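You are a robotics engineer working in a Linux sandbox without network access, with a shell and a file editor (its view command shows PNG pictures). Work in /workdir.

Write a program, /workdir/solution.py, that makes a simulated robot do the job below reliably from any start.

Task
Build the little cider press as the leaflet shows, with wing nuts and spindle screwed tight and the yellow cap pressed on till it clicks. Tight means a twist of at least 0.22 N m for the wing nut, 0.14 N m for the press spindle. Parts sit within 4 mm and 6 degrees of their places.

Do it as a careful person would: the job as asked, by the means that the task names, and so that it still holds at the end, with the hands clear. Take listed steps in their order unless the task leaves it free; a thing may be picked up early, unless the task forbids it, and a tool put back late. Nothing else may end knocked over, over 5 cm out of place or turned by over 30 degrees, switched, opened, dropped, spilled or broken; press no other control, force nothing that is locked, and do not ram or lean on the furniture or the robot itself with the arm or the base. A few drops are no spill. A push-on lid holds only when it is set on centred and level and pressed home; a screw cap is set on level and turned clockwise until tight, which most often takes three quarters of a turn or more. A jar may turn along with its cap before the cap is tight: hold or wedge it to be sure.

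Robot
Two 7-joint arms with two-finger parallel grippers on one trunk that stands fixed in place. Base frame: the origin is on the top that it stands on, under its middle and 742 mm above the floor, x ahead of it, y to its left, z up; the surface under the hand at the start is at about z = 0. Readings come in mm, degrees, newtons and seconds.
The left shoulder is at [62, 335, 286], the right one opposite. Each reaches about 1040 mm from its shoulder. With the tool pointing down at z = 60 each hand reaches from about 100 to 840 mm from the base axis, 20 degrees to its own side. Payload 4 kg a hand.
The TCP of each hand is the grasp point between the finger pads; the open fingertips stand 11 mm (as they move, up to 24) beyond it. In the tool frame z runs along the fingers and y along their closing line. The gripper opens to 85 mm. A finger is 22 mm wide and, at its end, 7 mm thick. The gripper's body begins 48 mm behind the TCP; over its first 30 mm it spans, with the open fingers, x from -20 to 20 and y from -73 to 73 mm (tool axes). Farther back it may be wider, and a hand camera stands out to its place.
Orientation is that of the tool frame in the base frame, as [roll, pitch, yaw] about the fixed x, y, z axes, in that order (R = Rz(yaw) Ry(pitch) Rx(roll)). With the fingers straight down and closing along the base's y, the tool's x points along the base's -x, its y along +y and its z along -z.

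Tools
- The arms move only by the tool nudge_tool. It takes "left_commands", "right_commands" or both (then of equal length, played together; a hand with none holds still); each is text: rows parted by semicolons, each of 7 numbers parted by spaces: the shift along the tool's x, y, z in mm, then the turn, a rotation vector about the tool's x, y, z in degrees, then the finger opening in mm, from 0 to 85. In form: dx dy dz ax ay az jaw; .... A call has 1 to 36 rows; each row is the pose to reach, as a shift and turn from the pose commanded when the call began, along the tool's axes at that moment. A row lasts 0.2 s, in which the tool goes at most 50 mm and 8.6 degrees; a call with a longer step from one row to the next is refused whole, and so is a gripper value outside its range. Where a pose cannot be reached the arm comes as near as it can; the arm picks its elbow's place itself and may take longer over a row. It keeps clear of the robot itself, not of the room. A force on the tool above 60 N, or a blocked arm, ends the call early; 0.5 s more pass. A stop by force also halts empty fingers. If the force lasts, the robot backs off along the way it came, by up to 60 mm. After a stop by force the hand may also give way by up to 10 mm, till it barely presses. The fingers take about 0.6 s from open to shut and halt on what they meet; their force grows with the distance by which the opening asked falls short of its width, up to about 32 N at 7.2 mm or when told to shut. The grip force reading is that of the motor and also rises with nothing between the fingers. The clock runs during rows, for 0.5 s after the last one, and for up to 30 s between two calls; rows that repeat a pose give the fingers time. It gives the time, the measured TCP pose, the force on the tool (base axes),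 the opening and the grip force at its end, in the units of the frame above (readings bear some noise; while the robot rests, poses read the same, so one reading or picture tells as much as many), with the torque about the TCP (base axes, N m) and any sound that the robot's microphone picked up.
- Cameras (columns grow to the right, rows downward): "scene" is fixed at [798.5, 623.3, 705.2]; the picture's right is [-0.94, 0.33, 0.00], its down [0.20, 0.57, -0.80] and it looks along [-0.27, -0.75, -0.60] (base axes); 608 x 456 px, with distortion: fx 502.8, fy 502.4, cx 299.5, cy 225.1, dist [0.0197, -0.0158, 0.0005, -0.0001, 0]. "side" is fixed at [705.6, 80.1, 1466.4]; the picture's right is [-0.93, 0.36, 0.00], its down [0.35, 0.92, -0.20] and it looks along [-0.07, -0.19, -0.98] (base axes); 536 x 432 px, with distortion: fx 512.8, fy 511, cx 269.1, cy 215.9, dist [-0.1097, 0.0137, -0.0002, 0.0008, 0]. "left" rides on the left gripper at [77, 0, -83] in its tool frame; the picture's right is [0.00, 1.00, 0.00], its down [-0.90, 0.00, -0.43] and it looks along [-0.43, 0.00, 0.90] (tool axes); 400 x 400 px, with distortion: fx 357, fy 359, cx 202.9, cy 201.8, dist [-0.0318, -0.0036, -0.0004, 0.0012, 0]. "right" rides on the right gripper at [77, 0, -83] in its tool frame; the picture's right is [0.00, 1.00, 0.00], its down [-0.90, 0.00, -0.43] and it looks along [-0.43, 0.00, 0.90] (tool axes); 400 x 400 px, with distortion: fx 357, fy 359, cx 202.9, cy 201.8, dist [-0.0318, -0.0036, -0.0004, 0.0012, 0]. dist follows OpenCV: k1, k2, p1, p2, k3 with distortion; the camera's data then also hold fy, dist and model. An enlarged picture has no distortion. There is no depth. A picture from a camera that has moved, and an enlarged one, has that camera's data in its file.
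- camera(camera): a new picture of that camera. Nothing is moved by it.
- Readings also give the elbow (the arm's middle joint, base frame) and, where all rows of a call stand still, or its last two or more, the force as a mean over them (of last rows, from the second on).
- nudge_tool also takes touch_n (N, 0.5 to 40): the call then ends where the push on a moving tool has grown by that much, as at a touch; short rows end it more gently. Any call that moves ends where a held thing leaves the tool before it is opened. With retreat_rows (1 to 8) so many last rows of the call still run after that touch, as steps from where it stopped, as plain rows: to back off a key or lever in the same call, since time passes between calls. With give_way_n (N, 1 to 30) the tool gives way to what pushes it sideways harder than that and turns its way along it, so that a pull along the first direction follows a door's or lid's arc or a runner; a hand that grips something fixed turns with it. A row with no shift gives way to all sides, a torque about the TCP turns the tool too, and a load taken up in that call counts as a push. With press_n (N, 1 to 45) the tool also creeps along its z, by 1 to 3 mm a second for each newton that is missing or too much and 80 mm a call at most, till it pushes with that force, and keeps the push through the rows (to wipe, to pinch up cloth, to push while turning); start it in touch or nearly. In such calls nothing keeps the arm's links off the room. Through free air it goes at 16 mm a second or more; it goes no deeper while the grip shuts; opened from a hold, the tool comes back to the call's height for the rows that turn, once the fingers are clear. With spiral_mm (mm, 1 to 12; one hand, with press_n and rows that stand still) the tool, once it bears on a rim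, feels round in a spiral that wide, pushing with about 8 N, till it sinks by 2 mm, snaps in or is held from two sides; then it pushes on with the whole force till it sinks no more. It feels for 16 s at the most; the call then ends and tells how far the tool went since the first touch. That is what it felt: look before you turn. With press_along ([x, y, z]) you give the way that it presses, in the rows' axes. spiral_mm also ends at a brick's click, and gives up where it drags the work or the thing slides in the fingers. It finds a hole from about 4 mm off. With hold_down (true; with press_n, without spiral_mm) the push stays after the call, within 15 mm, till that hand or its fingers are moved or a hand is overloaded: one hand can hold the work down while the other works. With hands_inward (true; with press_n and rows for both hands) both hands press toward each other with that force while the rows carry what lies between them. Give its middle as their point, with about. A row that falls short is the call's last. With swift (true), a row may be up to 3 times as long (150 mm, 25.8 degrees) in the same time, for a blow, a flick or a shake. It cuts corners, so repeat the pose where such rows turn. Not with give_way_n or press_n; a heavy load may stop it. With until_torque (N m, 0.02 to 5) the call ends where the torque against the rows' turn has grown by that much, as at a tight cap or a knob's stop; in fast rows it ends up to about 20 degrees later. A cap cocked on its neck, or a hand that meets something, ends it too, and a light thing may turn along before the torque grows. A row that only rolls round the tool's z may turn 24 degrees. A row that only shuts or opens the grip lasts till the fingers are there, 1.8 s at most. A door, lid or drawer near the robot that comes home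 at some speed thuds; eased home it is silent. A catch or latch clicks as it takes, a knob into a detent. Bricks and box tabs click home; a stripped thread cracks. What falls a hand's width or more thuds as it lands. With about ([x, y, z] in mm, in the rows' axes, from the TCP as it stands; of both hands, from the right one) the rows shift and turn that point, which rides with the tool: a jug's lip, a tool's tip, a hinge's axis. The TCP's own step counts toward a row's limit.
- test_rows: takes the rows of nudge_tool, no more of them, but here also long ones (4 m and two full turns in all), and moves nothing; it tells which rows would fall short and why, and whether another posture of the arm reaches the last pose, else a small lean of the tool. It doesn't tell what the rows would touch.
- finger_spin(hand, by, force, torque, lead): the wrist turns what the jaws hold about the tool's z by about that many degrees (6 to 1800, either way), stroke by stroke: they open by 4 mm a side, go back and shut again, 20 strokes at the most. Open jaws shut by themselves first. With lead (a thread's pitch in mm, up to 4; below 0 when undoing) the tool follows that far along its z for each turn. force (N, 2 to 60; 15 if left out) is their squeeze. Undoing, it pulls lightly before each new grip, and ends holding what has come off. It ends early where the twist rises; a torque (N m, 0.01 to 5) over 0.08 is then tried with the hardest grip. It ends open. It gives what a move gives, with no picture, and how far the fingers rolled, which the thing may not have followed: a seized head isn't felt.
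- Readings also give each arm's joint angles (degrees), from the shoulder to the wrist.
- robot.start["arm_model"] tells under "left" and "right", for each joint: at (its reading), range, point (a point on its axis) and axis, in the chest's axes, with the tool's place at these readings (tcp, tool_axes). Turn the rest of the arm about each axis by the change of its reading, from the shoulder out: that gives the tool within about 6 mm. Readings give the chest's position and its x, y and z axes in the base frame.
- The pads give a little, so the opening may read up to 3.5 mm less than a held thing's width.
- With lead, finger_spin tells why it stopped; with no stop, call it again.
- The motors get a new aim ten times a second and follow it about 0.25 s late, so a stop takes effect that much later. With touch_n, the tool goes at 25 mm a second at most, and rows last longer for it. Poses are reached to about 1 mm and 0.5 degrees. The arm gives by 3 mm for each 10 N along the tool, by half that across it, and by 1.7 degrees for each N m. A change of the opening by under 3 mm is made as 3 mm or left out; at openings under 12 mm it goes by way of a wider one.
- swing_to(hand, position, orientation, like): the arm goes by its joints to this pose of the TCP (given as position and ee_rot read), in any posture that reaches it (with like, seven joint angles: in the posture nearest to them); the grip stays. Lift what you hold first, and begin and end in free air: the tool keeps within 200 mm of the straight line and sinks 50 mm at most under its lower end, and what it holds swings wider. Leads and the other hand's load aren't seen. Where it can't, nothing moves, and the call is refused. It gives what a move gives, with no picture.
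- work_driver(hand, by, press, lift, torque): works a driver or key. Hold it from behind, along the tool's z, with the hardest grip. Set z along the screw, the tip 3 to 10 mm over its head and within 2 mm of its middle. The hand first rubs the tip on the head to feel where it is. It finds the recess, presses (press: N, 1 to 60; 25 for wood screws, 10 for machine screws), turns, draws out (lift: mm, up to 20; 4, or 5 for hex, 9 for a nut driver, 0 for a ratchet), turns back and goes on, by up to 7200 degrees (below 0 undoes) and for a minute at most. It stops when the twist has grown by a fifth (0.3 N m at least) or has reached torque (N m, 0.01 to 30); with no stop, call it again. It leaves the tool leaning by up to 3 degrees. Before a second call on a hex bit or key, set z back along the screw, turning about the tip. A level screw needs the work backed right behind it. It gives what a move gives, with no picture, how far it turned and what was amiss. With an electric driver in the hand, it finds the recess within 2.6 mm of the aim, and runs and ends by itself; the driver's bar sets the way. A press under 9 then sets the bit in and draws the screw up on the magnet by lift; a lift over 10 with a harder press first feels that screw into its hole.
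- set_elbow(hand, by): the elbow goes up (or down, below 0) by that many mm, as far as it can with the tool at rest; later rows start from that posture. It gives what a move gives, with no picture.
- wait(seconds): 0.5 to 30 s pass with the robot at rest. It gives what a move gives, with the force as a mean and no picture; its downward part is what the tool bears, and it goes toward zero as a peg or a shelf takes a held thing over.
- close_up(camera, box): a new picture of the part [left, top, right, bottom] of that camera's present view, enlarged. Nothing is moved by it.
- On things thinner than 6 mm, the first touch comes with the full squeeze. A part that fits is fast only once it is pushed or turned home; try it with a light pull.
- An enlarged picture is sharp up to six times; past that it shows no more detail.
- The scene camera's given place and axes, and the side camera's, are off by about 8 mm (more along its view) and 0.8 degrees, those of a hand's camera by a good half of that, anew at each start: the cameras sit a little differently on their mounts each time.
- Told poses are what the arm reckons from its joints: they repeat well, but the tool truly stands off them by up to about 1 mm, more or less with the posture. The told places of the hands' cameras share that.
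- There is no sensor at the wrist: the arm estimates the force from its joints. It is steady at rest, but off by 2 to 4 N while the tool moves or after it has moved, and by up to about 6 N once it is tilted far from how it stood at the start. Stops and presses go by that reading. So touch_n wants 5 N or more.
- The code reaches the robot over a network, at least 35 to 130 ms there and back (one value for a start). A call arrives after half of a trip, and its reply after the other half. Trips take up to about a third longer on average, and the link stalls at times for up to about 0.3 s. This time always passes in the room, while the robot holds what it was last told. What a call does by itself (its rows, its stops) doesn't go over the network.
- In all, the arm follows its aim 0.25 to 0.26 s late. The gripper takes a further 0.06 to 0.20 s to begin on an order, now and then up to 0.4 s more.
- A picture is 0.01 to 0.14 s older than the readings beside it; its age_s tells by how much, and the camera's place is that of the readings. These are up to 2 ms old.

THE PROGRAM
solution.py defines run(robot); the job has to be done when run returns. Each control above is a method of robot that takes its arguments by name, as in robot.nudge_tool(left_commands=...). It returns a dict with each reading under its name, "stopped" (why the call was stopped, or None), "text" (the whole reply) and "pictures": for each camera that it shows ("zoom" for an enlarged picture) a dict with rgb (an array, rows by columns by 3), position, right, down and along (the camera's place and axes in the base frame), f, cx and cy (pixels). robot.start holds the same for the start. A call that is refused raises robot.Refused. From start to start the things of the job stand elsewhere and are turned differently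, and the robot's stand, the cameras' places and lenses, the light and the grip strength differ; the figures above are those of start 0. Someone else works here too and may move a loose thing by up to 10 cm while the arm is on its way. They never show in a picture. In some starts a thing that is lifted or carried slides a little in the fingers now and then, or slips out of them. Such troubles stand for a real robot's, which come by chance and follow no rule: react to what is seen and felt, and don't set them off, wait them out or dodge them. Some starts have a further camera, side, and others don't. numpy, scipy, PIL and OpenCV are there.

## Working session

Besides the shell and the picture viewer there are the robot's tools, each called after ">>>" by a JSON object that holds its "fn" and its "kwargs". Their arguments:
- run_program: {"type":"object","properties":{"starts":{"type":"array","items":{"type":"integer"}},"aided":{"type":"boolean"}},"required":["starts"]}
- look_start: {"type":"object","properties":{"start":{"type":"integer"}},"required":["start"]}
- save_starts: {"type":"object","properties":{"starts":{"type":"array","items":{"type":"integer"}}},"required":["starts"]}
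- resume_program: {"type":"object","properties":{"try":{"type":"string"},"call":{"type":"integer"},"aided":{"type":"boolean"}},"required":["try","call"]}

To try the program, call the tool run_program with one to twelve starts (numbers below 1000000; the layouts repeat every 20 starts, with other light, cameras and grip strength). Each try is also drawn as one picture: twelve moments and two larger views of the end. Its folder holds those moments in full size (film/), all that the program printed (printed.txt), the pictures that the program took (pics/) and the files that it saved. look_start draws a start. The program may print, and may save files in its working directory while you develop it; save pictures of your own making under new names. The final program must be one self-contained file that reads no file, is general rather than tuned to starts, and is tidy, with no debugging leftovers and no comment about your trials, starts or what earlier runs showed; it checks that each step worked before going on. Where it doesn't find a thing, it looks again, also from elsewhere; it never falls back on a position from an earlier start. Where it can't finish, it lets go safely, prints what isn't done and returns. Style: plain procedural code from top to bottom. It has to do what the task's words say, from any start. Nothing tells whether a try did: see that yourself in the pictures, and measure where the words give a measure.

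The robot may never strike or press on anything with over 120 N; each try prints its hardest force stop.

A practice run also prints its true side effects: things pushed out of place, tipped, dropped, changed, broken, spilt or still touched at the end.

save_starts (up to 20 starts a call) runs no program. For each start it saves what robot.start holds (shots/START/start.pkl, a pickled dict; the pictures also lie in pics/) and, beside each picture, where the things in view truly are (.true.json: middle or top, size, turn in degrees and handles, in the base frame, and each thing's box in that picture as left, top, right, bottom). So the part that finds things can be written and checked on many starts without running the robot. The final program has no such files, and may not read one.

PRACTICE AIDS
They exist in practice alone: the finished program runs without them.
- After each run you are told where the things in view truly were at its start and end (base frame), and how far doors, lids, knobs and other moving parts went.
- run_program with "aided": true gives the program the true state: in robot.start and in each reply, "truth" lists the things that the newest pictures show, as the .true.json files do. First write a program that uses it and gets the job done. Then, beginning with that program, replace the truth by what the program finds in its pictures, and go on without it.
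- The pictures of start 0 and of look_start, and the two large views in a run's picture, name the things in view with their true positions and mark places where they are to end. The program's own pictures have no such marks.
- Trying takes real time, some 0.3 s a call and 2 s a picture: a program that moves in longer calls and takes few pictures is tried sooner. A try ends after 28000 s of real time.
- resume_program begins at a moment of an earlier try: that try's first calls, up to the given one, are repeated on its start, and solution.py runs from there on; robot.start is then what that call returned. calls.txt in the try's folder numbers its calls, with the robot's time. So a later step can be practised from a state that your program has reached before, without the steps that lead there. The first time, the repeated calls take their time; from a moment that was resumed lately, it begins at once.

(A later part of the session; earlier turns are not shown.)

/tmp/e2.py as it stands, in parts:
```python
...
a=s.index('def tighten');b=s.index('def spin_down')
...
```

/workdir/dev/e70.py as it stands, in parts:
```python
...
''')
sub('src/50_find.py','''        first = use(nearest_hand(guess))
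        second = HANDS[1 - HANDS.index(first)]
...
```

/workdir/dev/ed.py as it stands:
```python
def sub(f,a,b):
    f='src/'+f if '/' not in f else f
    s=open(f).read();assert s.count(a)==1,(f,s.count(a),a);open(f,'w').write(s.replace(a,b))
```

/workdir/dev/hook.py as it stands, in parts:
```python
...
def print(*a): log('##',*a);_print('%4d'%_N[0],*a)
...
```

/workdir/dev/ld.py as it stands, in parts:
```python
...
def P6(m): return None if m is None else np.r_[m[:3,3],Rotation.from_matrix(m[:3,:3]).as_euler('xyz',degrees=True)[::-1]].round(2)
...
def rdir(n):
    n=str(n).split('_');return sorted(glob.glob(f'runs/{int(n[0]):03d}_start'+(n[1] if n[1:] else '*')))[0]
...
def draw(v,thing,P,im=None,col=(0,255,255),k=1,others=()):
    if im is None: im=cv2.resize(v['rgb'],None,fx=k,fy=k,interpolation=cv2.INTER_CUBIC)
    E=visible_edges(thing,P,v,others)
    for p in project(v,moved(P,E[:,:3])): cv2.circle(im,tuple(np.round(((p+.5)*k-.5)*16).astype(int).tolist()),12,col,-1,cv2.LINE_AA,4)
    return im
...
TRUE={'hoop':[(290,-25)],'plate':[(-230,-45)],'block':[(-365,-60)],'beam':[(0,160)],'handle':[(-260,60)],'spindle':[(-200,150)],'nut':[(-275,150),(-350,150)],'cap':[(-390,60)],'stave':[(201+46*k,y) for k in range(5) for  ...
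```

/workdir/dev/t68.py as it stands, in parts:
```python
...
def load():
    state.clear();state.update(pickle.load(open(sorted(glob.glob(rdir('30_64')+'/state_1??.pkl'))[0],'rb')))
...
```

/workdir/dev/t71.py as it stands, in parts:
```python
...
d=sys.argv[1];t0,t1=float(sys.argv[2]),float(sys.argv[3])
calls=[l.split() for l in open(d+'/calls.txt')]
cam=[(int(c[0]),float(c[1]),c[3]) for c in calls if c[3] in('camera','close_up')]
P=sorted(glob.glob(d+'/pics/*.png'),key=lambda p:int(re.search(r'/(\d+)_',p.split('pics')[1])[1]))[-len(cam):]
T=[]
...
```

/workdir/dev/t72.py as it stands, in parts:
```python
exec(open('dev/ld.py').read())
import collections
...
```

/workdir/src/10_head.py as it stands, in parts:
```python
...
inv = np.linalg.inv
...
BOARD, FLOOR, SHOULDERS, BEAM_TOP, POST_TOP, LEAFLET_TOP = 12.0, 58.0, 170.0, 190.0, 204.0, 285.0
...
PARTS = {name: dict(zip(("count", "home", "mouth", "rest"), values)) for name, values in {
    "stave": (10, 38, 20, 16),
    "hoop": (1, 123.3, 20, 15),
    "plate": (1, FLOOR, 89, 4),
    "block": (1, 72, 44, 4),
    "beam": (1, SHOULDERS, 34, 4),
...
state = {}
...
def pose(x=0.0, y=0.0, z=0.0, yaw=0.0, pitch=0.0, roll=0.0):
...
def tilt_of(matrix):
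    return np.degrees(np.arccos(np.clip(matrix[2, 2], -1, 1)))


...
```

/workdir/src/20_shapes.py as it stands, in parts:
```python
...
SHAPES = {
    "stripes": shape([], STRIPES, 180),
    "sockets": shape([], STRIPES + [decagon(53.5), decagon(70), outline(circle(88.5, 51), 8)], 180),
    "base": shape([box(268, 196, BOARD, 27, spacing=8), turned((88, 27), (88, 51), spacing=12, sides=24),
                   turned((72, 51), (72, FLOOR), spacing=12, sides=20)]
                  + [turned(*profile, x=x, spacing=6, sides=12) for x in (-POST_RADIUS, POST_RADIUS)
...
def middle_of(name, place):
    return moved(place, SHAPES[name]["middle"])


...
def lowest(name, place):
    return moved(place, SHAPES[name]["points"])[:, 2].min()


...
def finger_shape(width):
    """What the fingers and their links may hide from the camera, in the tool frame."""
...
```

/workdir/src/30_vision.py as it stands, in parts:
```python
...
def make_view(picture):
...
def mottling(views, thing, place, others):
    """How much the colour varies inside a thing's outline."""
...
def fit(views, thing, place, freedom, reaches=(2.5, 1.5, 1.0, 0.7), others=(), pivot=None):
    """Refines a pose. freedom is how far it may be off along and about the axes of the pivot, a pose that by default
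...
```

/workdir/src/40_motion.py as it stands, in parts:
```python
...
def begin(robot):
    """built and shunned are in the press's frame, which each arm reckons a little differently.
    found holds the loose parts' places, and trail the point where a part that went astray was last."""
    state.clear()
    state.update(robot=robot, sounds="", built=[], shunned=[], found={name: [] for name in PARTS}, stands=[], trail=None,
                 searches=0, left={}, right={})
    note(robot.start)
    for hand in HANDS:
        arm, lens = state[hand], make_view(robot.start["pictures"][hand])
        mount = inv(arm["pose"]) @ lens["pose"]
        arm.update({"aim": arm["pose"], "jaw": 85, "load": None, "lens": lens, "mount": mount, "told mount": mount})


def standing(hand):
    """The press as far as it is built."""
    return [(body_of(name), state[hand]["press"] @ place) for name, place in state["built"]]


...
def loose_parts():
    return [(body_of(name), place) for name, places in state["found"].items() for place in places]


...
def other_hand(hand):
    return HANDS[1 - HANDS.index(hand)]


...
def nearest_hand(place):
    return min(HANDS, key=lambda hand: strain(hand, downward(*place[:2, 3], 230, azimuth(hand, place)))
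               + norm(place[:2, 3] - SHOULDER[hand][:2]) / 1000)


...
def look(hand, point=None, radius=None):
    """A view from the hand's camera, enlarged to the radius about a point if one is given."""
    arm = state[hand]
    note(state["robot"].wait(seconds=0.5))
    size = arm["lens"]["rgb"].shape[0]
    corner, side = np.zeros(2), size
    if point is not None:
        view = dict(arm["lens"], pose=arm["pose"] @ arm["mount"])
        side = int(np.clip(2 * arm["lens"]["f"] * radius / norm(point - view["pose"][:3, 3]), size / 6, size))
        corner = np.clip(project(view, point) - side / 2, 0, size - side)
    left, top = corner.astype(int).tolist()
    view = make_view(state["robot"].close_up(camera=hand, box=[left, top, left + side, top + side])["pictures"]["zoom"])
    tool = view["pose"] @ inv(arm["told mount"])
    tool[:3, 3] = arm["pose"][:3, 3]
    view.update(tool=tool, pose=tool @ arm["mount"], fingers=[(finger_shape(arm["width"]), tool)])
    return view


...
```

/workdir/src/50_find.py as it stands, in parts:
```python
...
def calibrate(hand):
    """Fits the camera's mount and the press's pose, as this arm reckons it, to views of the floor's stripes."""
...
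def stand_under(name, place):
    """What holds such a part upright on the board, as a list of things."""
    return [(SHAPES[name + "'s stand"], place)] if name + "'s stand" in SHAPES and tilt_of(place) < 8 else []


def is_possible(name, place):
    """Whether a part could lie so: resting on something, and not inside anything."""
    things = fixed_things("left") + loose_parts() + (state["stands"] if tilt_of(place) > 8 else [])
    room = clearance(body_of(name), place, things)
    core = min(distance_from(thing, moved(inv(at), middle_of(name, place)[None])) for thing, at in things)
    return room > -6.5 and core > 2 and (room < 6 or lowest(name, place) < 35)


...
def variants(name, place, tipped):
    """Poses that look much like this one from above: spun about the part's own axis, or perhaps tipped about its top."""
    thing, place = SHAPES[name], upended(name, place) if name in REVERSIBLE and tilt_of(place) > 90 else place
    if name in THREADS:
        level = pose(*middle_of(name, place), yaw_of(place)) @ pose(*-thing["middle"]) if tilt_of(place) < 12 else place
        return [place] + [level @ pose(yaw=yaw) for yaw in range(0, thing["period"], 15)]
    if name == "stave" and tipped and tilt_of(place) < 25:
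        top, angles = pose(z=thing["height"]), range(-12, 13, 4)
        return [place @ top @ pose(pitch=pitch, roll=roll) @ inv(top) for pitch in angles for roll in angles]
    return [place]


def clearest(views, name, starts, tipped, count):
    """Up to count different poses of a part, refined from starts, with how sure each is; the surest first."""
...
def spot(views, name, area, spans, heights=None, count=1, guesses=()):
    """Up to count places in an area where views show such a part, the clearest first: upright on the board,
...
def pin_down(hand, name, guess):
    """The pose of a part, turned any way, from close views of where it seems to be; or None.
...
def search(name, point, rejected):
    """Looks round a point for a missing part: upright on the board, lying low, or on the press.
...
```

View /workdir/dev/m.png

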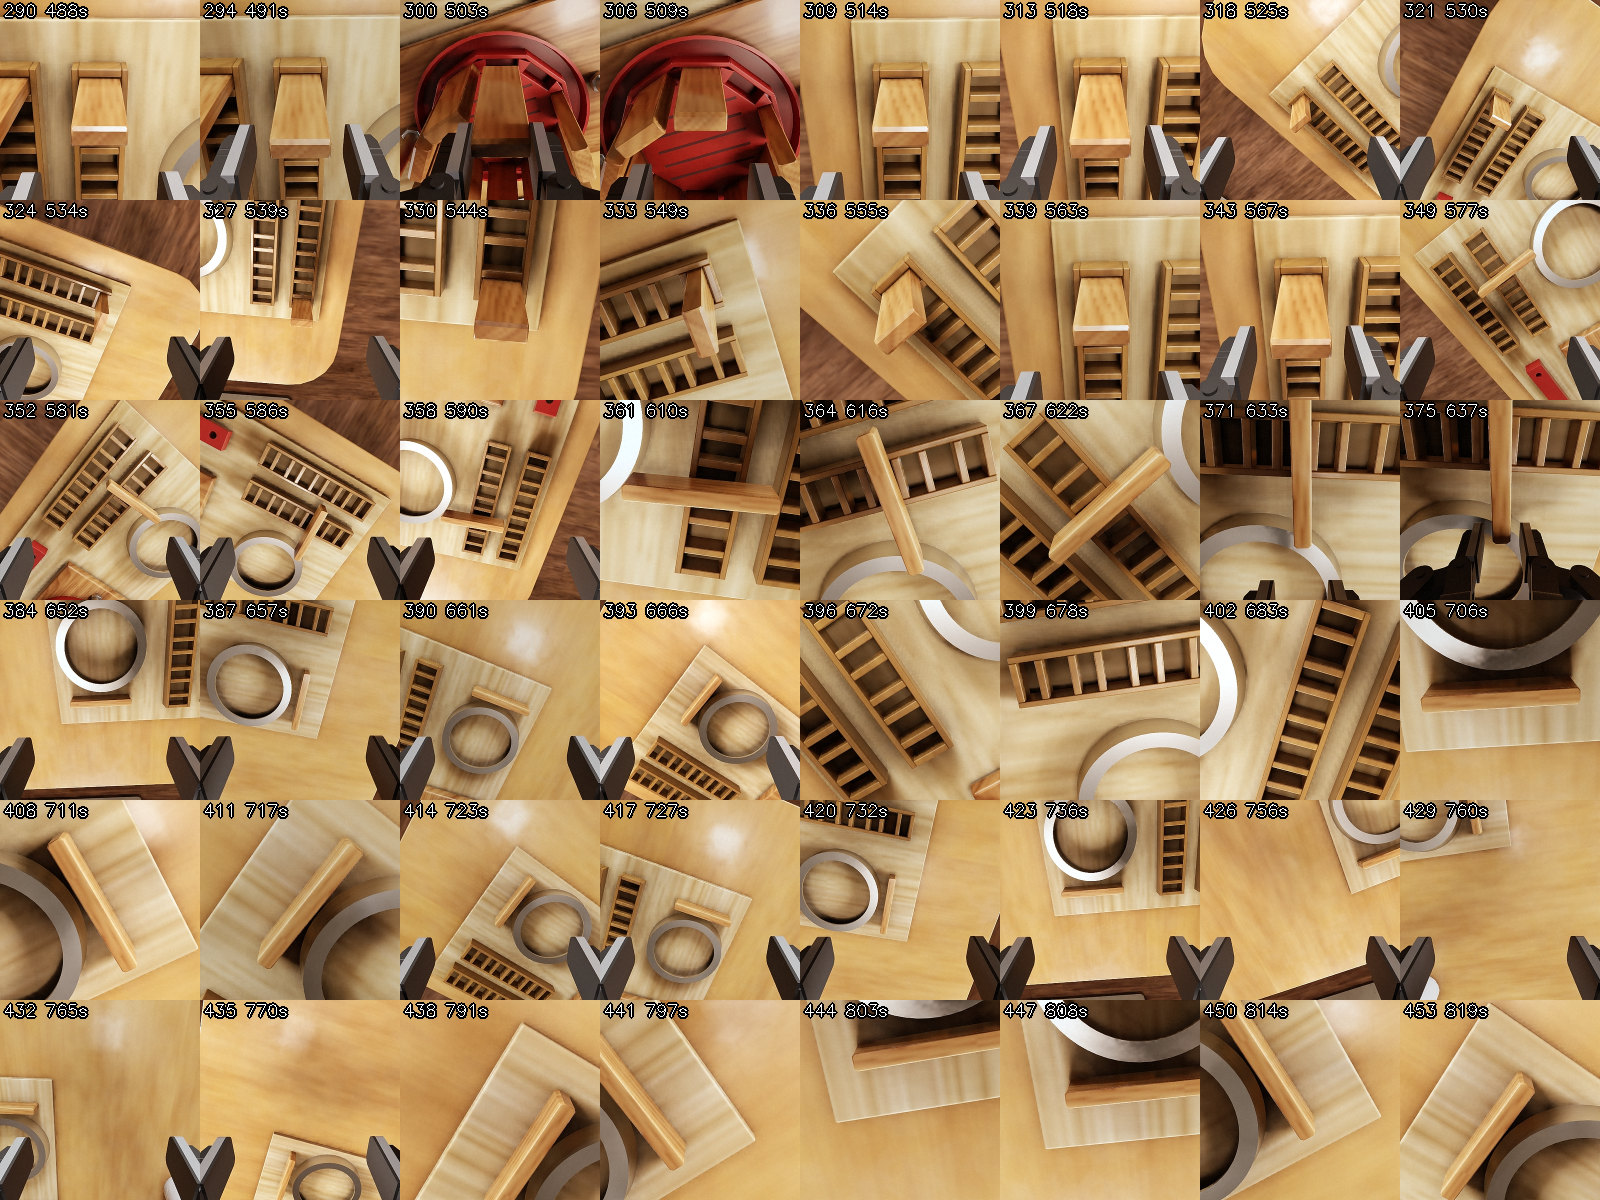

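View /workdir/runs/037_start100/film.png

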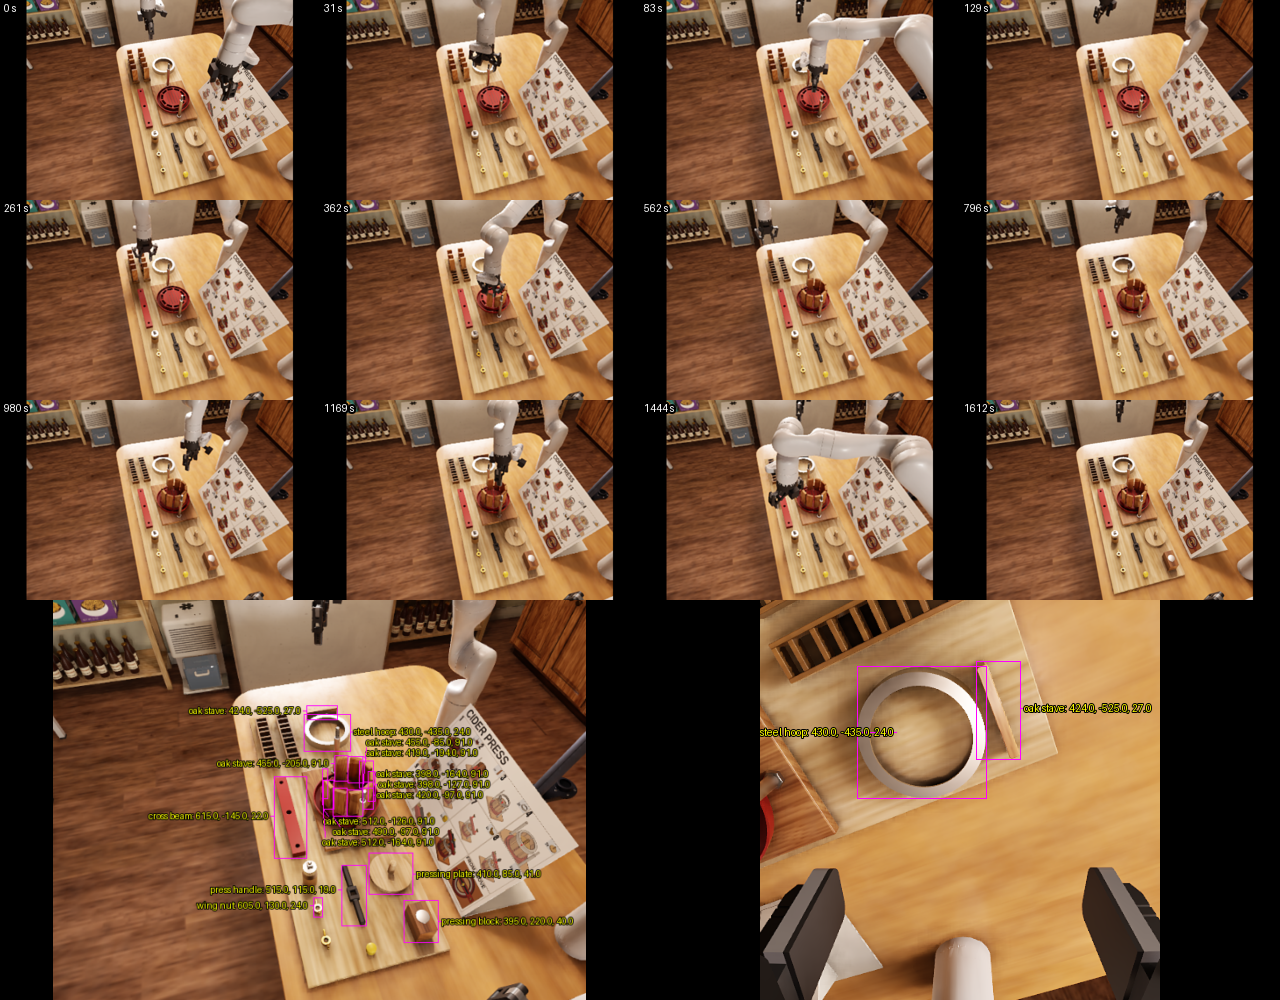

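```bash
cd /workdir && cat src/30_vision.py && cat dev/show.py && grep -n '"stave"' -B1 -A4 src/20_shapes.py
```

```text
# ---------------------------------------------------------------- pictures

def project(view, points):
    local = (points - view["pose"][:3, 3]) @ view["pose"][:3, :3]
    return view["f"] * local[..., :2] / np.maximum(local[..., 2:], 1) + view["centre"]


def in_picture(view, pixels):
    return np.all((pixels > 3) & (pixels < np.array(view["image"].shape[1::-1]) - 4), axis=-1)


def sample(image, pixels):
    pixels = pixels.astype(np.float32)
    return cv2.remap(image, pixels[..., 0], pixels[..., 1], cv2.INTER_LINEAR, borderMode=cv2.BORDER_REPLICATE)


def make_view(picture):
    camera = np.eye(4)
    camera[:3, :3] = Rotation.from_matrix(np.array([picture["right"], picture["down"], picture["along"]]).T).as_matrix()
    camera[:3, 3] = picture["position"]
    image = 60 * np.log(cv2.GaussianBlur(picture["rgb"].astype(np.float32), (0, 0), 0.8) + 40)
    return {"pose": camera, "f": picture["f"], "centre": np.array([picture["cx"], picture["cy"]]),
            "rgb": picture["rgb"], "image": image, "fingers": [], "slant": 1.1}


def edge_field(image, blur):
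    """Two channels per pixel, the cosine and sine of twice the edge's normal angle; 0 where there is no edge."""
    gx, gy = (cv2.Sobel(image, -1, dx, 1 - dx, scale=0.125) for dx in (1, 0))
    energy = np.sum(gx * gx + gy * gy, axis=2)
    field = np.dstack([np.sum(gx * gx - gy * gy, axis=2), np.sum(2 * gx * gy, axis=2)])
    nearby = cv2.GaussianBlur(energy, (0, 0), 2.5)
    return cv2.GaussianBlur(field / (0.5 * energy + 0.5 * nearby + 3.0)[..., None], (0, 0), blur)


def picture_edges(view, place, edges):
    """Pixels and unit normals of edge points; place may be a stack of poses."""
    turn = np.swapaxes(place[..., :3, :3], -1, -2)
    points = edges[:, :3] @ turn + place[..., None, :3, 3]
    pixels = project(view, points)
    along = project(view, points + 0.1 * edges[:, 3:6] @ turn) - pixels
    return pixels, along[..., ::-1] * [-1, 1] / (norm(along, axis=-1, keepdims=True) + 1e-9)


def agreement(view, places, edges, blur=0.8):
    """How well edges lie on the picture's edges at each of the places: near 1 if they do, near 0 if not."""
    if len(edges) == 0:
        return np.zeros((len(places), 1))
    if ("field", blur) not in view:
        view["field", blur] = edge_field(view["image"], blur)
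    pixels, normals = picture_edges(view, places, edges)
    field, nx, ny = sample(view["field", blur], pixels), normals[..., 0], normals[..., 1]
    return (field[..., 0] * (nx * nx - ny * ny) + field[..., 1] * 2 * nx * ny) * in_picture(view, pixels)


def match_quality(views, thing, place, others=()):
    """How well the views show a thing at a place, weighted to the direction in which they show it worst."""
    merit, weight = 0.0, 1e-6
    for view in views:
        edges = visible_edges(thing, place, view, others)
        values, normals = agreement(view, place[None], edges)[0], picture_edges(view, place, edges)[1]
        if len(edges):
            shares = (normals @ circle(1, 0, sides=12)[:6, :2].T) ** 2
            merit += 0.4 * values.sum() + 0.6 * len(edges) * np.min(values @ shares / (shares.sum(axis=0) + 1))
        weight += max(len(edges), 0.4 * len(visible_edges(thing, place, view)) if others else 0)
    return merit / max(weight, 25)


def mottling(views, thing, place, others):
    """How much the colour varies inside a thing's outline."""
    points = moved(place, thing["middle"] + np.vstack([(thing["points"] - thing["middle"]) * share for share in (0.2, 0.6)]))
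    spreads = []
    for view in views:
        pixels = project(view, points)
        pixels = pixels[in_picture(view, pixels) & ~hidden(points, view["pose"][:3, 3], view["fingers"] + others)]
        if len(pixels) > 10:
            colours = sample(view["image"], pixels[None])[0]
            spreads.append(norm(colours - np.median(colours, axis=0), axis=1).mean())
    return np.median(spreads or [0])


def edge_matches(view, thing, place, reach, others=()):
    """For each visible edge point, the nearest strong picture edge within reach mm."""
    edges = visible_edges(thing, place, view, others)
    if len(edges) == 0:
        return np.zeros((0, 3)), np.zeros((0, 2)), np.zeros((0, 2)), np.zeros(0)
    pixels, normals = picture_edges(view, place, edges)
    scale = view["f"] / norm(moved(place, edges[:, :3]) - view["pose"][:3, 3], axis=1)
    span = max(2.0, reach * scale.mean())
    steps = np.arange(-np.ceil(span) - 1, np.ceil(span) + 1.01, 0.5)
    grid = pixels[:, None] + normals[:, None] * steps[:, None]
    profile = np.mean([sample(view["image"], grid + k * (normals[:, ::-1] * [1, -1])[:, None]) for k in range(-2, 3)], axis=0)
    slope = norm(profile[:, 2:] - profile[:, :-2], axis=2)
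    before, here, after, steps = slope[:, :-2], slope[:, 1:-1], slope[:, 2:], steps[2:-2]
    merit = np.sqrt(here) * (here >= np.maximum(before, after)) * np.exp(-(steps / span) ** 2)
    best = np.arange(len(edges)), merit.argmax(axis=1)
    offset = steps[best[1]] + 0.25 * (after[best] - before[best]) / (2 * here[best] - before[best] - after[best] + 1e-6)
    good = (merit[best] > 0) & (here[best] > 1.0)
    weight = np.minimum(here[best] / 4, 1) / scale
    return edges[good, :3], (pixels + normals * offset[:, None])[good], normals[good], weight[good]


def misfit(view, place, matches):
    """About the distances in mm between edge points and the picture edges matched to them."""
    points, pixels, normals, weight = matches
    return np.sum((project(view, moved(place, points)) - pixels) * normals, axis=1) * weight


def fit(views, thing, place, freedom, reaches=(2.5, 1.5, 1.0, 0.7), others=(), pivot=None):
    """Refines a pose. freedom is how far it may be off along and about the axes of the pivot, a pose that by default
    is level and at the thing's middle. A solid thing may also look a little larger or smaller than its shape."""
    pivot = pose(*moved(place, thing["middle"])) if pivot is None else pivot
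    rest, change = inv(pivot) @ place, np.zeros(7)

    def placed(values, swell=0.012 * bool(thing["solids"])):
        size = np.diag([1 + swell * values[6]] * 3 + [1])
        size[:3, 3] = -swell * values[6] * thing["middle"]
        return pivot @ twist(values[:6] * freedom) @ rest @ size

    for reach in reaches:
        matches = [edge_matches(view, thing, placed(change), reach, others) for view in views]
        for _ in range(4):
            errors = np.array([np.concatenate([[]] + [misfit(view, nearby, found) for view, found in zip(views, matches)])
                               for nearby in map(placed, change + np.r_[np.zeros((1, 7)), 0.001 * np.eye(7)])])
            slopes = (errors[1:] - errors[0]) / 0.001
            weights = 1 / (1 + (errors[0] / (0.25 * reach)) ** 2) / 0.6 ** 2
            change -= np.linalg.solve(slopes * weights @ slopes.T + np.eye(7), slopes * weights @ errors[0] + change)
    return placed(change, 0), match_quality(views, thing, placed(change), others)


def best_fit(views, thing, starts, freedom, **options):
    return max((fit(views, thing, start, freedom, **options) for start in starts), key=lambda found: found[1], default=(None, 0))


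def hidden_cells(grid, eye, things):
    coarse = grid[1::3, 1::3]
    behind = hidden(coarse.reshape(-1, 3), eye, things).reshape(coarse.shape[:2])
    return cv2.resize(behind.astype(np.uint8), grid.shape[1::-1], interpolation=cv2.INTER_NEAREST_EXACT) > 0


def level_field(views, grid, others):
    """How clearly the views show an edge at each point of a level grid, for 12 directions; up to about 200."""
    total, count = np.zeros(grid.shape[:2] + (2,), np.float32), np.full(grid.shape[:2], 0.4, np.float32)
    for view in views:
        pixels, eye = project(view, grid), view["pose"][:3, 3]
        shown = in_picture(view, pixels) & (norm(grid[..., :2] - eye[:2], axis=2) < view["slant"] * (eye[2] - grid[..., 2]))
        if shown.any():
            cell = norm(grid[0, 1] - grid[0, 0]) * view["f"] / norm(grid[shown].mean(axis=0) - eye)
            shown &= ~hidden_cells(grid, eye, view["fingers"])
            image = cv2.GaussianBlur(view["image"], (0, 0), 0.4 * cell) if cell > 1.5 else view["image"]
            total += edge_field(sample(image, pixels), 0.7) * (shown & ~hidden_cells(grid, eye, others))[..., None]
            count += shown
    return np.moveaxis(total @ circle(-200, 0, sides=12)[:, :2].T.astype(np.float32), 2, 0) / count


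def sweep(views, thing, turns, area, spans, step, rise=0.0, most=1, others=(), apart=None):
    """The poses at which a thing's outlines from above show best. turns lists pairs of a pose about the area's
    origin and yaws to add to it; each is tried within the spans along the area's x and y, and up to rise higher."""
    layer = step * (2 if rise else 1)
    outlines = [top_edges(thing, base) for base, _ in turns]
    points = np.vstack([group for groups in outlines for group in groups])
    margin, low = int(norm(points[:, :2], axis=1).max() / step) + 2, points[:, 2].min()
    levels, rows, columns = int(rise / layer) + 1, 2 * int(spans[1] / step) + 1, 2 * int(spans[0] / step) + 1
    xs, ys = (step * (np.arange(cells + 2 * margin) - cells // 2 - margin) for cells in (columns, rows))
    needed = np.unique(np.unique(np.round((points[:, 2] - low) / layer)).astype(int)[:, None] + np.arange(levels))
    volume = np.zeros((needed[-1] + 1, 12, len(ys), len(xs)), np.int16)
    for k in needed:
        volume[k] = level_field(views, moved(area, np.dstack(np.broadcast_arrays(xs[None], ys[:, None], low + k * layer))), others)
    best, choice, tried = np.full((levels, rows, columns), -999, np.float32), np.zeros((levels, rows, columns), int), []
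    for (base, yaws), groups in zip(turns, outlines):
        for yaw in yaws if all(map(len, groups)) else ():
            means = []
            for group in groups:
                cells = np.c_[moved(pose(yaw=yaw), group[:, :3])[:, :2] / step + margin, (group[:, 2] - low) / layer,
                              (group[:, 3] + yaw) / 15]
                total = np.zeros(best.shape, np.int16)
                for column, row, k, direction in np.round(cells).astype(int).tolist():
                    total += volume[k:k + levels, direction % 12, row:row + rows, column:column + columns]
                means.append(total / np.float32(len(group) + 2))
            score = 3 * np.minimum(*means) + means[0] + means[1]
            choice[score > best] = len(tried)
            np.maximum(best, score, out=best)
            tried.append(pose(yaw=yaw) @ base)
    found, spacing = [], min(apart or max(9, thing["radius"] / 4), spans[0] / 3)
    for _ in range(most if tried else 0):
        level, row, column = np.unravel_index(best.argmax(), best.shape)
        found.append(area @ pose(xs[column + margin], ys[row + margin], level * layer) @ tried[choice[level, row, column]])
        cv2.circle(best[level], (int(column), int(row)), int(spacing / step), -999, -1)
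    return found


def angle_step(reach, step):
    return np.clip(np.degrees(1.5 * step / reach), 1, 15)


def upright_turns(thing, z, step):
    return [(pose(z=z), np.arange(0, thing["period"] or 1, angle_step(np.abs(thing["points"][:, :2]).max(), step)))]


def resting_turns(name, heights):
    """The ways in which a small part can rest on something flat at these heights."""
    bases = [pose(pitch=tilt) @ pose(yaw=spin) for tilt, spin in RESTS[name]]
    return [(raised(base, z - lowest(name, base)), np.arange(0, 360 if abs(base[2, 2]) < 0.5 else SHAPES[name]["period"] or 1, 6))
            for base in bases for z in heights]


def any_turns(name, z, step):
    """All the ways in which a part may be turned, with its lowest point at height z."""
    thing, turns = SHAPES[name], []
    on_end = pose(pitch=90 * (name in ("beam", "handle"))) @ pose(*-thing["middle"])
    girth = np.abs(moved(on_end, thing["points"])[:, :2]).max()
    spins = np.linspace(0, thing["period"], 2 * int(thing["period"] / angle_step(girth, step) / 3) or 1, endpoint=False)
    pitch = 90 / round(90 / max(2.5, angle_step(thing["radius"], step)))
    for tilt in np.arange(0, 90.1 if name in REVERSIBLE else 180.1, pitch):
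        yaws = np.linspace(0, 360, int(360 * np.sin(np.radians(tilt)) / pitch) + 1, endpoint=False)
        for spin in spins:
            base = pose(pitch=tilt) @ pose(yaw=spin) @ on_end
            turns.append((raised(base, z - lowest(name, base)), yaws))
    return turns
import sys,pickle,numpy as np
from PIL import Image,ImageDraw
def sheet(ims,labels,out,cols,size=None):
    ims=[Image.fromarray(np.asarray(i)) for i in ims]
    if size: ims=[i.resize((size,int(size*i.height/i.width)),Image.LANCZOS) for i in ims]
    w=max(i.width for i in ims);h=max(i.height for i in ims)
    W=Image.new('RGB',(w*cols,h*((len(ims)+cols-1)//cols)))
    for k,i in enumerate(ims):
        ImageDraw.Draw(i).text((3,3),str(labels[k]),fill=(0,255,255))
        W.paste(i,((k%cols)*w,(k//cols)*h))
    W.save(out)
if __name__=='__main__':
    S=pickle.load(open(sys.argv[1]+'/shots.pkl','rb'))
    sel=[(i,s) for i,s in enumerate(S) if any(s['tag'].startswith(t) or t==str(i) for t in sys.argv[4:])]
    sheet([s['rgb'] for i,s in sel],[f"{i} {s['tag']}" for i,s in sel],'dev/m.png',int(sys.argv[2]),int(sys.argv[3]))
83-                            [line((-212, -0.53 * z, z), (212, -0.53 * z, z), 25) for z in range(30, 270, 40)]),
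84:    "stave": shape([solid(np.vstack([oblong(29.4, width, z) for width, z in ((8, 0), (12, 2), (12, 103), (8, 105))]), 4)],
85-                   period=180),
86-    "stave's stand": shape([box(44, 46, 0, 15, spacing=8)]),
87-    "hoop": shape([turned((75, 0), (71.5, 23), spacing=6)], [outline(circle(57.8, 23), 6)]),
88-    "hoop's wall": shape([solid(moved(pose(yaw=yaw), np.r_[oblong(14, 34, 0, 65), oblong(14, 34, 23, 65)]), 9)
```

```bash
cd /workdir && cat > dev/rp.py <<'E'
# offline replay of a clean run's pictures
exec(open('dev/ld.py').read())
import json,os
def replay(run,presspose):
    d=rdir(run);calls=[l.split() for l in open(d+'/calls.txt')];cam=[int(c[0]) for c in calls if c[3] in('camera','close_up')]
    P=sorted(glob.glob(d+'/pics/*.png'),key=lambda p:int(re.search(r'/(\d+)_',p.split('pics')[1])[1]))[-len(cam):]
    Z={n:p for n,p in zip(cam,P) if 'zoom' in p}
    st=pickle.load(open('runs/030_start63/state.pkl','rb'));state.clear();state.update(st)
    def V(n,hand):
        j=json.load(open(Z[n].replace('.png','.json')));j['rgb']=cv2.imread(Z[n])[...,::-1].copy();v=make_view(j);arm=state[hand]
        tool=v['pose']@inv(arm['told mount']);v.update(tool=tool,pose=tool@arm['mount'],fingers=[(finger_shape(85),tool)],n=n);return v
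    g=globals();seq=sorted(Z)[1:];keep={k:g[k] for k in('travel','glide','lift','look')}
    g.update(travel=lambda*a,**k:0,glide=lambda*a,**k:0,lift=lambda*a,**k:0,look=lambda h,*a:V(seq.pop(0),h))
    first=nearest_hand(presspose)
    for h in (first,other_hand(first)):
        state[h].update(mount=state[h]['told mount'],press=presspose);print(h,calibrate(h),P6(state[h]['press']))
    g.update(keep)
    state.update(built=[('base',np.eye(4))],shunned=[('table',np.eye(4))],found={k:[] for k in PARTS},stands=[],trail=None)
    return V
E
cat > dev/t73.py <<'E'
exec(open('dev/rp.py').read())
V=replay('37_100',pose(455,-145,0,-90));press=state['right']['press']
for n,ps in TRUE.items():
    for p in ps:
        pl=press@pose(*p,BOARD,90*(n=='stave'))
        if n!='stave': state['found'][n].append(pl)
        state['stands']+=stand_under(n,pl)
pickle.dump((state,{n:V(n,'right') for n in (384,387,390,393,405,408,411,447,450,453,438,441,444,361,364,367)}),open('dev/s100.pkl','wb'))
thing=SHAPES['stave'];g=pose(424,-525,27,0,90,0)
for spin in (0,90):
  guess=g@pose(yaw=spin)@pose(*-thing['middle'])
  for ns in ((405,408,411),(447,450,453),(384,387,390,393)):
    vs=[V(n,'right') for n in ns];others=standing('left')+loose_parts()
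    p,q=fit(vs,thing,guess,(3,3,3,6,6,6),(3,2,1.2),others)
    print(spin,ns,middle_of('stave',p),P6(p)[3:],'low %.1f q %.2f mott %.1f'%(lowest('stave',p),q,mottling(vs,thing,p,others)),is_possible('stave',p))
    if ns[0]==405 and abs(lowest('stave',guess)-12)<2: cv2.imwrite('dev/m.png',np.hstack([draw(v,thing,p,others=others) for v in vs])[...,::-1])
E
timeout 300 python3 dev/t73.py
```

```text
right True [ 456.3  -144.82    0.    -89.88    0.      0.  ]
left True [ 454.74 -144.79    0.    -90.21    0.      0.  ]
0 (405, 408, 411) [ 425.17 -524.42   27.22] [68.01 89.79 67.89] low 12.4 q 0.61 mott 8.5 True
0 (447, 450, 453) [ 424.59 -524.44   27.5 ] [-33.24  89.55 -33.24] low 12.4 q 0.65 mott 9.3 True
0 (384, 387, 390, 393) [ 424.74 -524.8    26.7 ] [86.85 89.14 86.73] low 11.9 q 0.60 mott 8.7 True
90 (405, 408, 411) [ 424.28 -524.94   27.53] [ 89.23 -11.5   91.93] low 17.1 q -0.04 mott 14.1 True
90 (447, 450, 453) [ 423.73 -524.81   26.96] [89.14 -4.29 90.43] low 19.5 q -0.04 mott 14.2 True
90 (384, 387, 390, 393) [ 423.94 -524.64   29.06] [90.14 -6.16 89.95] low 21.5 q 0.01 mott 16.8 True
```

```bash
cd /workdir && cat > dev/t74.py <<'E'
exec(open('dev/ld.py').read())
st,VV=pickle.load(open('dev/s100.pkl','rb'));state.update(st);thing=SHAPES['stave']
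M=lambda p:(middle_of('stave',p).round(1),'tilt %.0f'%tilt_of(p),'xz %.2f'%p[2,0],'low %.1f'%lowest('stave',p))
vs=[VV[n] for n in(384,387,390,393)]
_j=judged;J=[]
def judged(*a):
    r=_j(*a);J.append((a[2],r));return r
for area in (pose(424,-525),pose(430,-520),pose(415,-530)):
  t=time.time();G=spot(vs,'stave',area,(140,140),[0,BOARD,27],2);print('spot %.0fs'%(time.time()-t),[(M(g),round([r[1] for s,r in J if r[0] is g][0],2)) for g in G])
  for ns in ((405,408,411),(447,450,453)):
    look_around=lambda *a:[VV[n] for n in ns];J.clear();r=pin_down('right','stave',G[0]);print(ns,None if r is None else M(r))
    for s,(p,q) in sorted(J,key=lambda j:-j[1][1])[:3]: print('   ',M(s),'->',M(p),round(q,2))
E
timeout 500 python3 dev/t74.py
```

```text
spot 14s [((array([ 425. , -529.5,   30. ]), 'tilt 90', 'xz 0.94', 'low 14.1'), np.float64(0.39))]
(405, 408, 411) None
    (array([ 425. , -527. ,   27.2]), 'tilt 86', 'xz -0.92', 'low 8.1') -> (array([ 425.1, -528.7,   26.8]), 'tilt 90', 'xz -0.93', 'low 10.7') 0.44
    (array([ 425.1, -528.7,   26.8]), 'tilt 90', 'xz -0.93', 'low 10.7') -> (array([ 425.2, -527.5,   26.2]), 'tilt 90', 'xz -0.97', 'low 10.4') 0.42
    (array([ 427.5, -529.5,   27.2]), 'tilt 86', 'xz -0.92', 'low 8.1') -> (array([ 425.4, -527.4,   26.3]), 'tilt 90', 'xz -0.97', 'low 10.5') 0.41
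(447, 450, 453) None
    (array([ 425. , -529.5,   30. ]), 'tilt 90', 'xz 0.94', 'low 14.1') -> (array([ 424.9, -527.5,   28.4]), 'tilt 89', 'xz 0.97', 'low 11.8') 0.39
    (array([ 424.9, -527.5,   28.4]), 'tilt 89', 'xz 0.97', 'low 11.8') -> (array([ 424.6, -527.2,   27.8]), 'tilt 89', 'xz 0.98', 'low 11.3') 0.38
    (array([ 427.5, -527. ,   30.4]), 'tilt 82', 'xz 0.92', 'low 8.1') -> (array([ 426.4, -527.3,   30.9]), 'tilt 83', 'xz 0.93', 'low 9.4') 0.26
spot 15s []Traceback (most recent call last):
  File "/workdir/dev/t74.py", line 11, in <module>
    look_around=lambda *a:[VV[n] for n in ns];J.clear();r=pin_down('right','stave',G[0]);print(ns,None if r is None else M(r))
                                                                                   ~^^^
IndexError: list index out of range
```

```bash
cd /workdir && PYTHONPATH=dev python3 - <<'E'
from ed import sub
f='src/50_find.py'
sub(f,'''        return [place @ top @ pose(pitch=pitch, roll=roll) @ inv(top) for pitch in angles for roll in angles]
''','''        return [place @ top @ pose(pitch=pitch, roll=roll) @ inv(top) for pitch in angles for roll in angles]
    if name == "stave" and tipped:
        top = pose(14 * place[2, 0])
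        return [place @ top @ pose(yaw=spin) @ inv(top) for spin in range(-24, 25, 8)]
''')
E
timeout 500 python3 dev/t74.py; cat dev/t69.py
```

```text
spot 15s [((array([ 424.8, -524.8,   26.8]), 'tilt 90', 'xz 1.00', 'low 12.0'), np.float64(0.6))]
(405, 408, 411) (array([ 425.2, -524.4,   27.2]), 'tilt 90', 'xz 1.00', 'low 12.4')
    (array([ 424.8, -524.8,   26.8]), 'tilt 90', 'xz 1.00', 'low 12.0') -> (array([ 425.2, -524.4,   27.2]), 'tilt 90', 'xz 1.00', 'low 12.4') 0.6
    (array([ 425.2, -524.4,   27.2]), 'tilt 90', 'xz 1.00', 'low 12.4') -> (array([ 425.3, -524.2,   27.4]), 'tilt 90', 'xz 1.00', 'low 12.5') 0.57
    (array([ 425.2, -522.5,   27.4]), 'tilt 90', 'xz 0.99', 'low 11.9') -> (array([ 425.1, -522.2,   27.3]), 'tilt 89', 'xz 0.99', 'low 11.4') 0.5
(447, 450, 453) (array([ 424.6, -524.4,   27.5]), 'tilt 90', 'xz 1.00', 'low 12.4')
    (array([ 424.8, -524.8,   26.8]), 'tilt 90', 'xz 1.00', 'low 12.0') -> (array([ 424.6, -524.4,   27.5]), 'tilt 90', 'xz 1.00', 'low 12.4') 0.65
    (array([ 424.6, -524.4,   27.5]), 'tilt 90', 'xz 1.00', 'low 12.4') -> (array([ 424.6, -524.4,   27.4]), 'tilt 89', 'xz 1.00', 'low 12.0') 0.64
    (array([ 424.6, -520.6,   28. ]), 'tilt 90', 'xz 0.96', 'low 11.9') -> (array([ 425.2, -520.9,   27.4]), 'tilt 90', 'xz 0.97', 'low 11.5') 0.57
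spot 16s []
# old vs new source on the same inputs
import glob,pickle,sys,numpy as np,time
import ld
def env(d):
    g={};exec('\n'.join(open(f).read() for f in sorted(glob.glob(d+'/*.py'))),g);return g
O,N=env(sys.argv[1]),env('src')
rng=np.random.default_rng(0);pose=N['pose']
for _ in range(3000):
    T=N['downward'](rng.uniform(100,800),rng.uniform(-600,600),rng.uniform(20,400),rng.uniform(0,360))@pose(pitch=rng.uniform(-60,60),roll=rng.uniform(-20,20))
    for h in('left','right'): assert abs(O['strain'](h,T)-N['strain'](h,T))<1e-6
class Fake:
    Refused=RuntimeError
    def __init__(s,g): s.g=g;s.rows=[]
    def nudge_tool(s,**k):
        h=[x for x in('left','right') if x+'_commands' in k][0];s.rows.append(repr(k));a=s.g['state'][h]
        r=[float(v) for v in k[h+'_commands'].split(';')[-1].split()]
        a['pose']=a['aim']@s.g['twist'](np.array(r[:6]));a['joints']=[0,20,0,70,0,90,s.g['wrist_turn'](h,a['pose'])*(1 if h=='right' else -1)];return {'stopped':'touch' if 'touch_n' in k else None}
    def wait(s,**k): return {}
    def swing_to(s,**k): return {}
d=ld.rdir('30_64');V=ld.views('30_64');out=[]
for g in(O,N):
    S=g['state'];S.update(pickle.load(open(d+'/state_674.pkl','rb')));S['robot']=F=Fake(g);P=S['left']['press'];res=[]
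    res.append(g['drag']('cap',P@pose(150,100,12)));res.append(g['drag']('handle',P@pose(-150,120,12,40)))
    res+=g['variants']('stave',P@pose(200,100,12,10,5),True)
    res+=[x[1] for x in g['resting_goals']('nut',P@pose(150,100,12))[::50]]
    g['look']=lambda *a:V[113]
    res.append(len(g['look_around']('left',P[:3,3]+[0,0,100],100,3)))
    a=S['left'];grip=pose(0,0,82.9,30,0,180);a.update(load='spindle',pinch=g['PINCHES']['spindle'][0],grip=pose(2,0,6)@grip,width=31.6,pose=V[113]['tool'],aim=V[113]['tool'])
    g['measure_hold']('left');res.append(a['grip']);print(ld.P6(a['grip']))
    g['travel']('left',P@pose(-200,100,12)@grip)
    res+=g['spot'](V[17:25],'block',P@pose(y=60),(480,210))
    out.append((res,F.rows))
print(len(out[0][0]),len(out[0][1]),all(np.allclose(a,b) for a,b in zip(out[0][0],out[1][0])),[a.replace('-0.000','0.000') for a in out[0][1]]==[a.replace('-0.000','0.000') for a in out[1][1]])Traceback (most recent call last):
  File "/workdir/dev/t74.py", line 11, in <module>
    look_around=lambda *a:[VV[n] for n in ns];J.clear();r=pin_down('right','stave',G[0]);print(ns,None if r is None else M(r))
                                                                                   ~^^^
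IndexError: list index out of range
```

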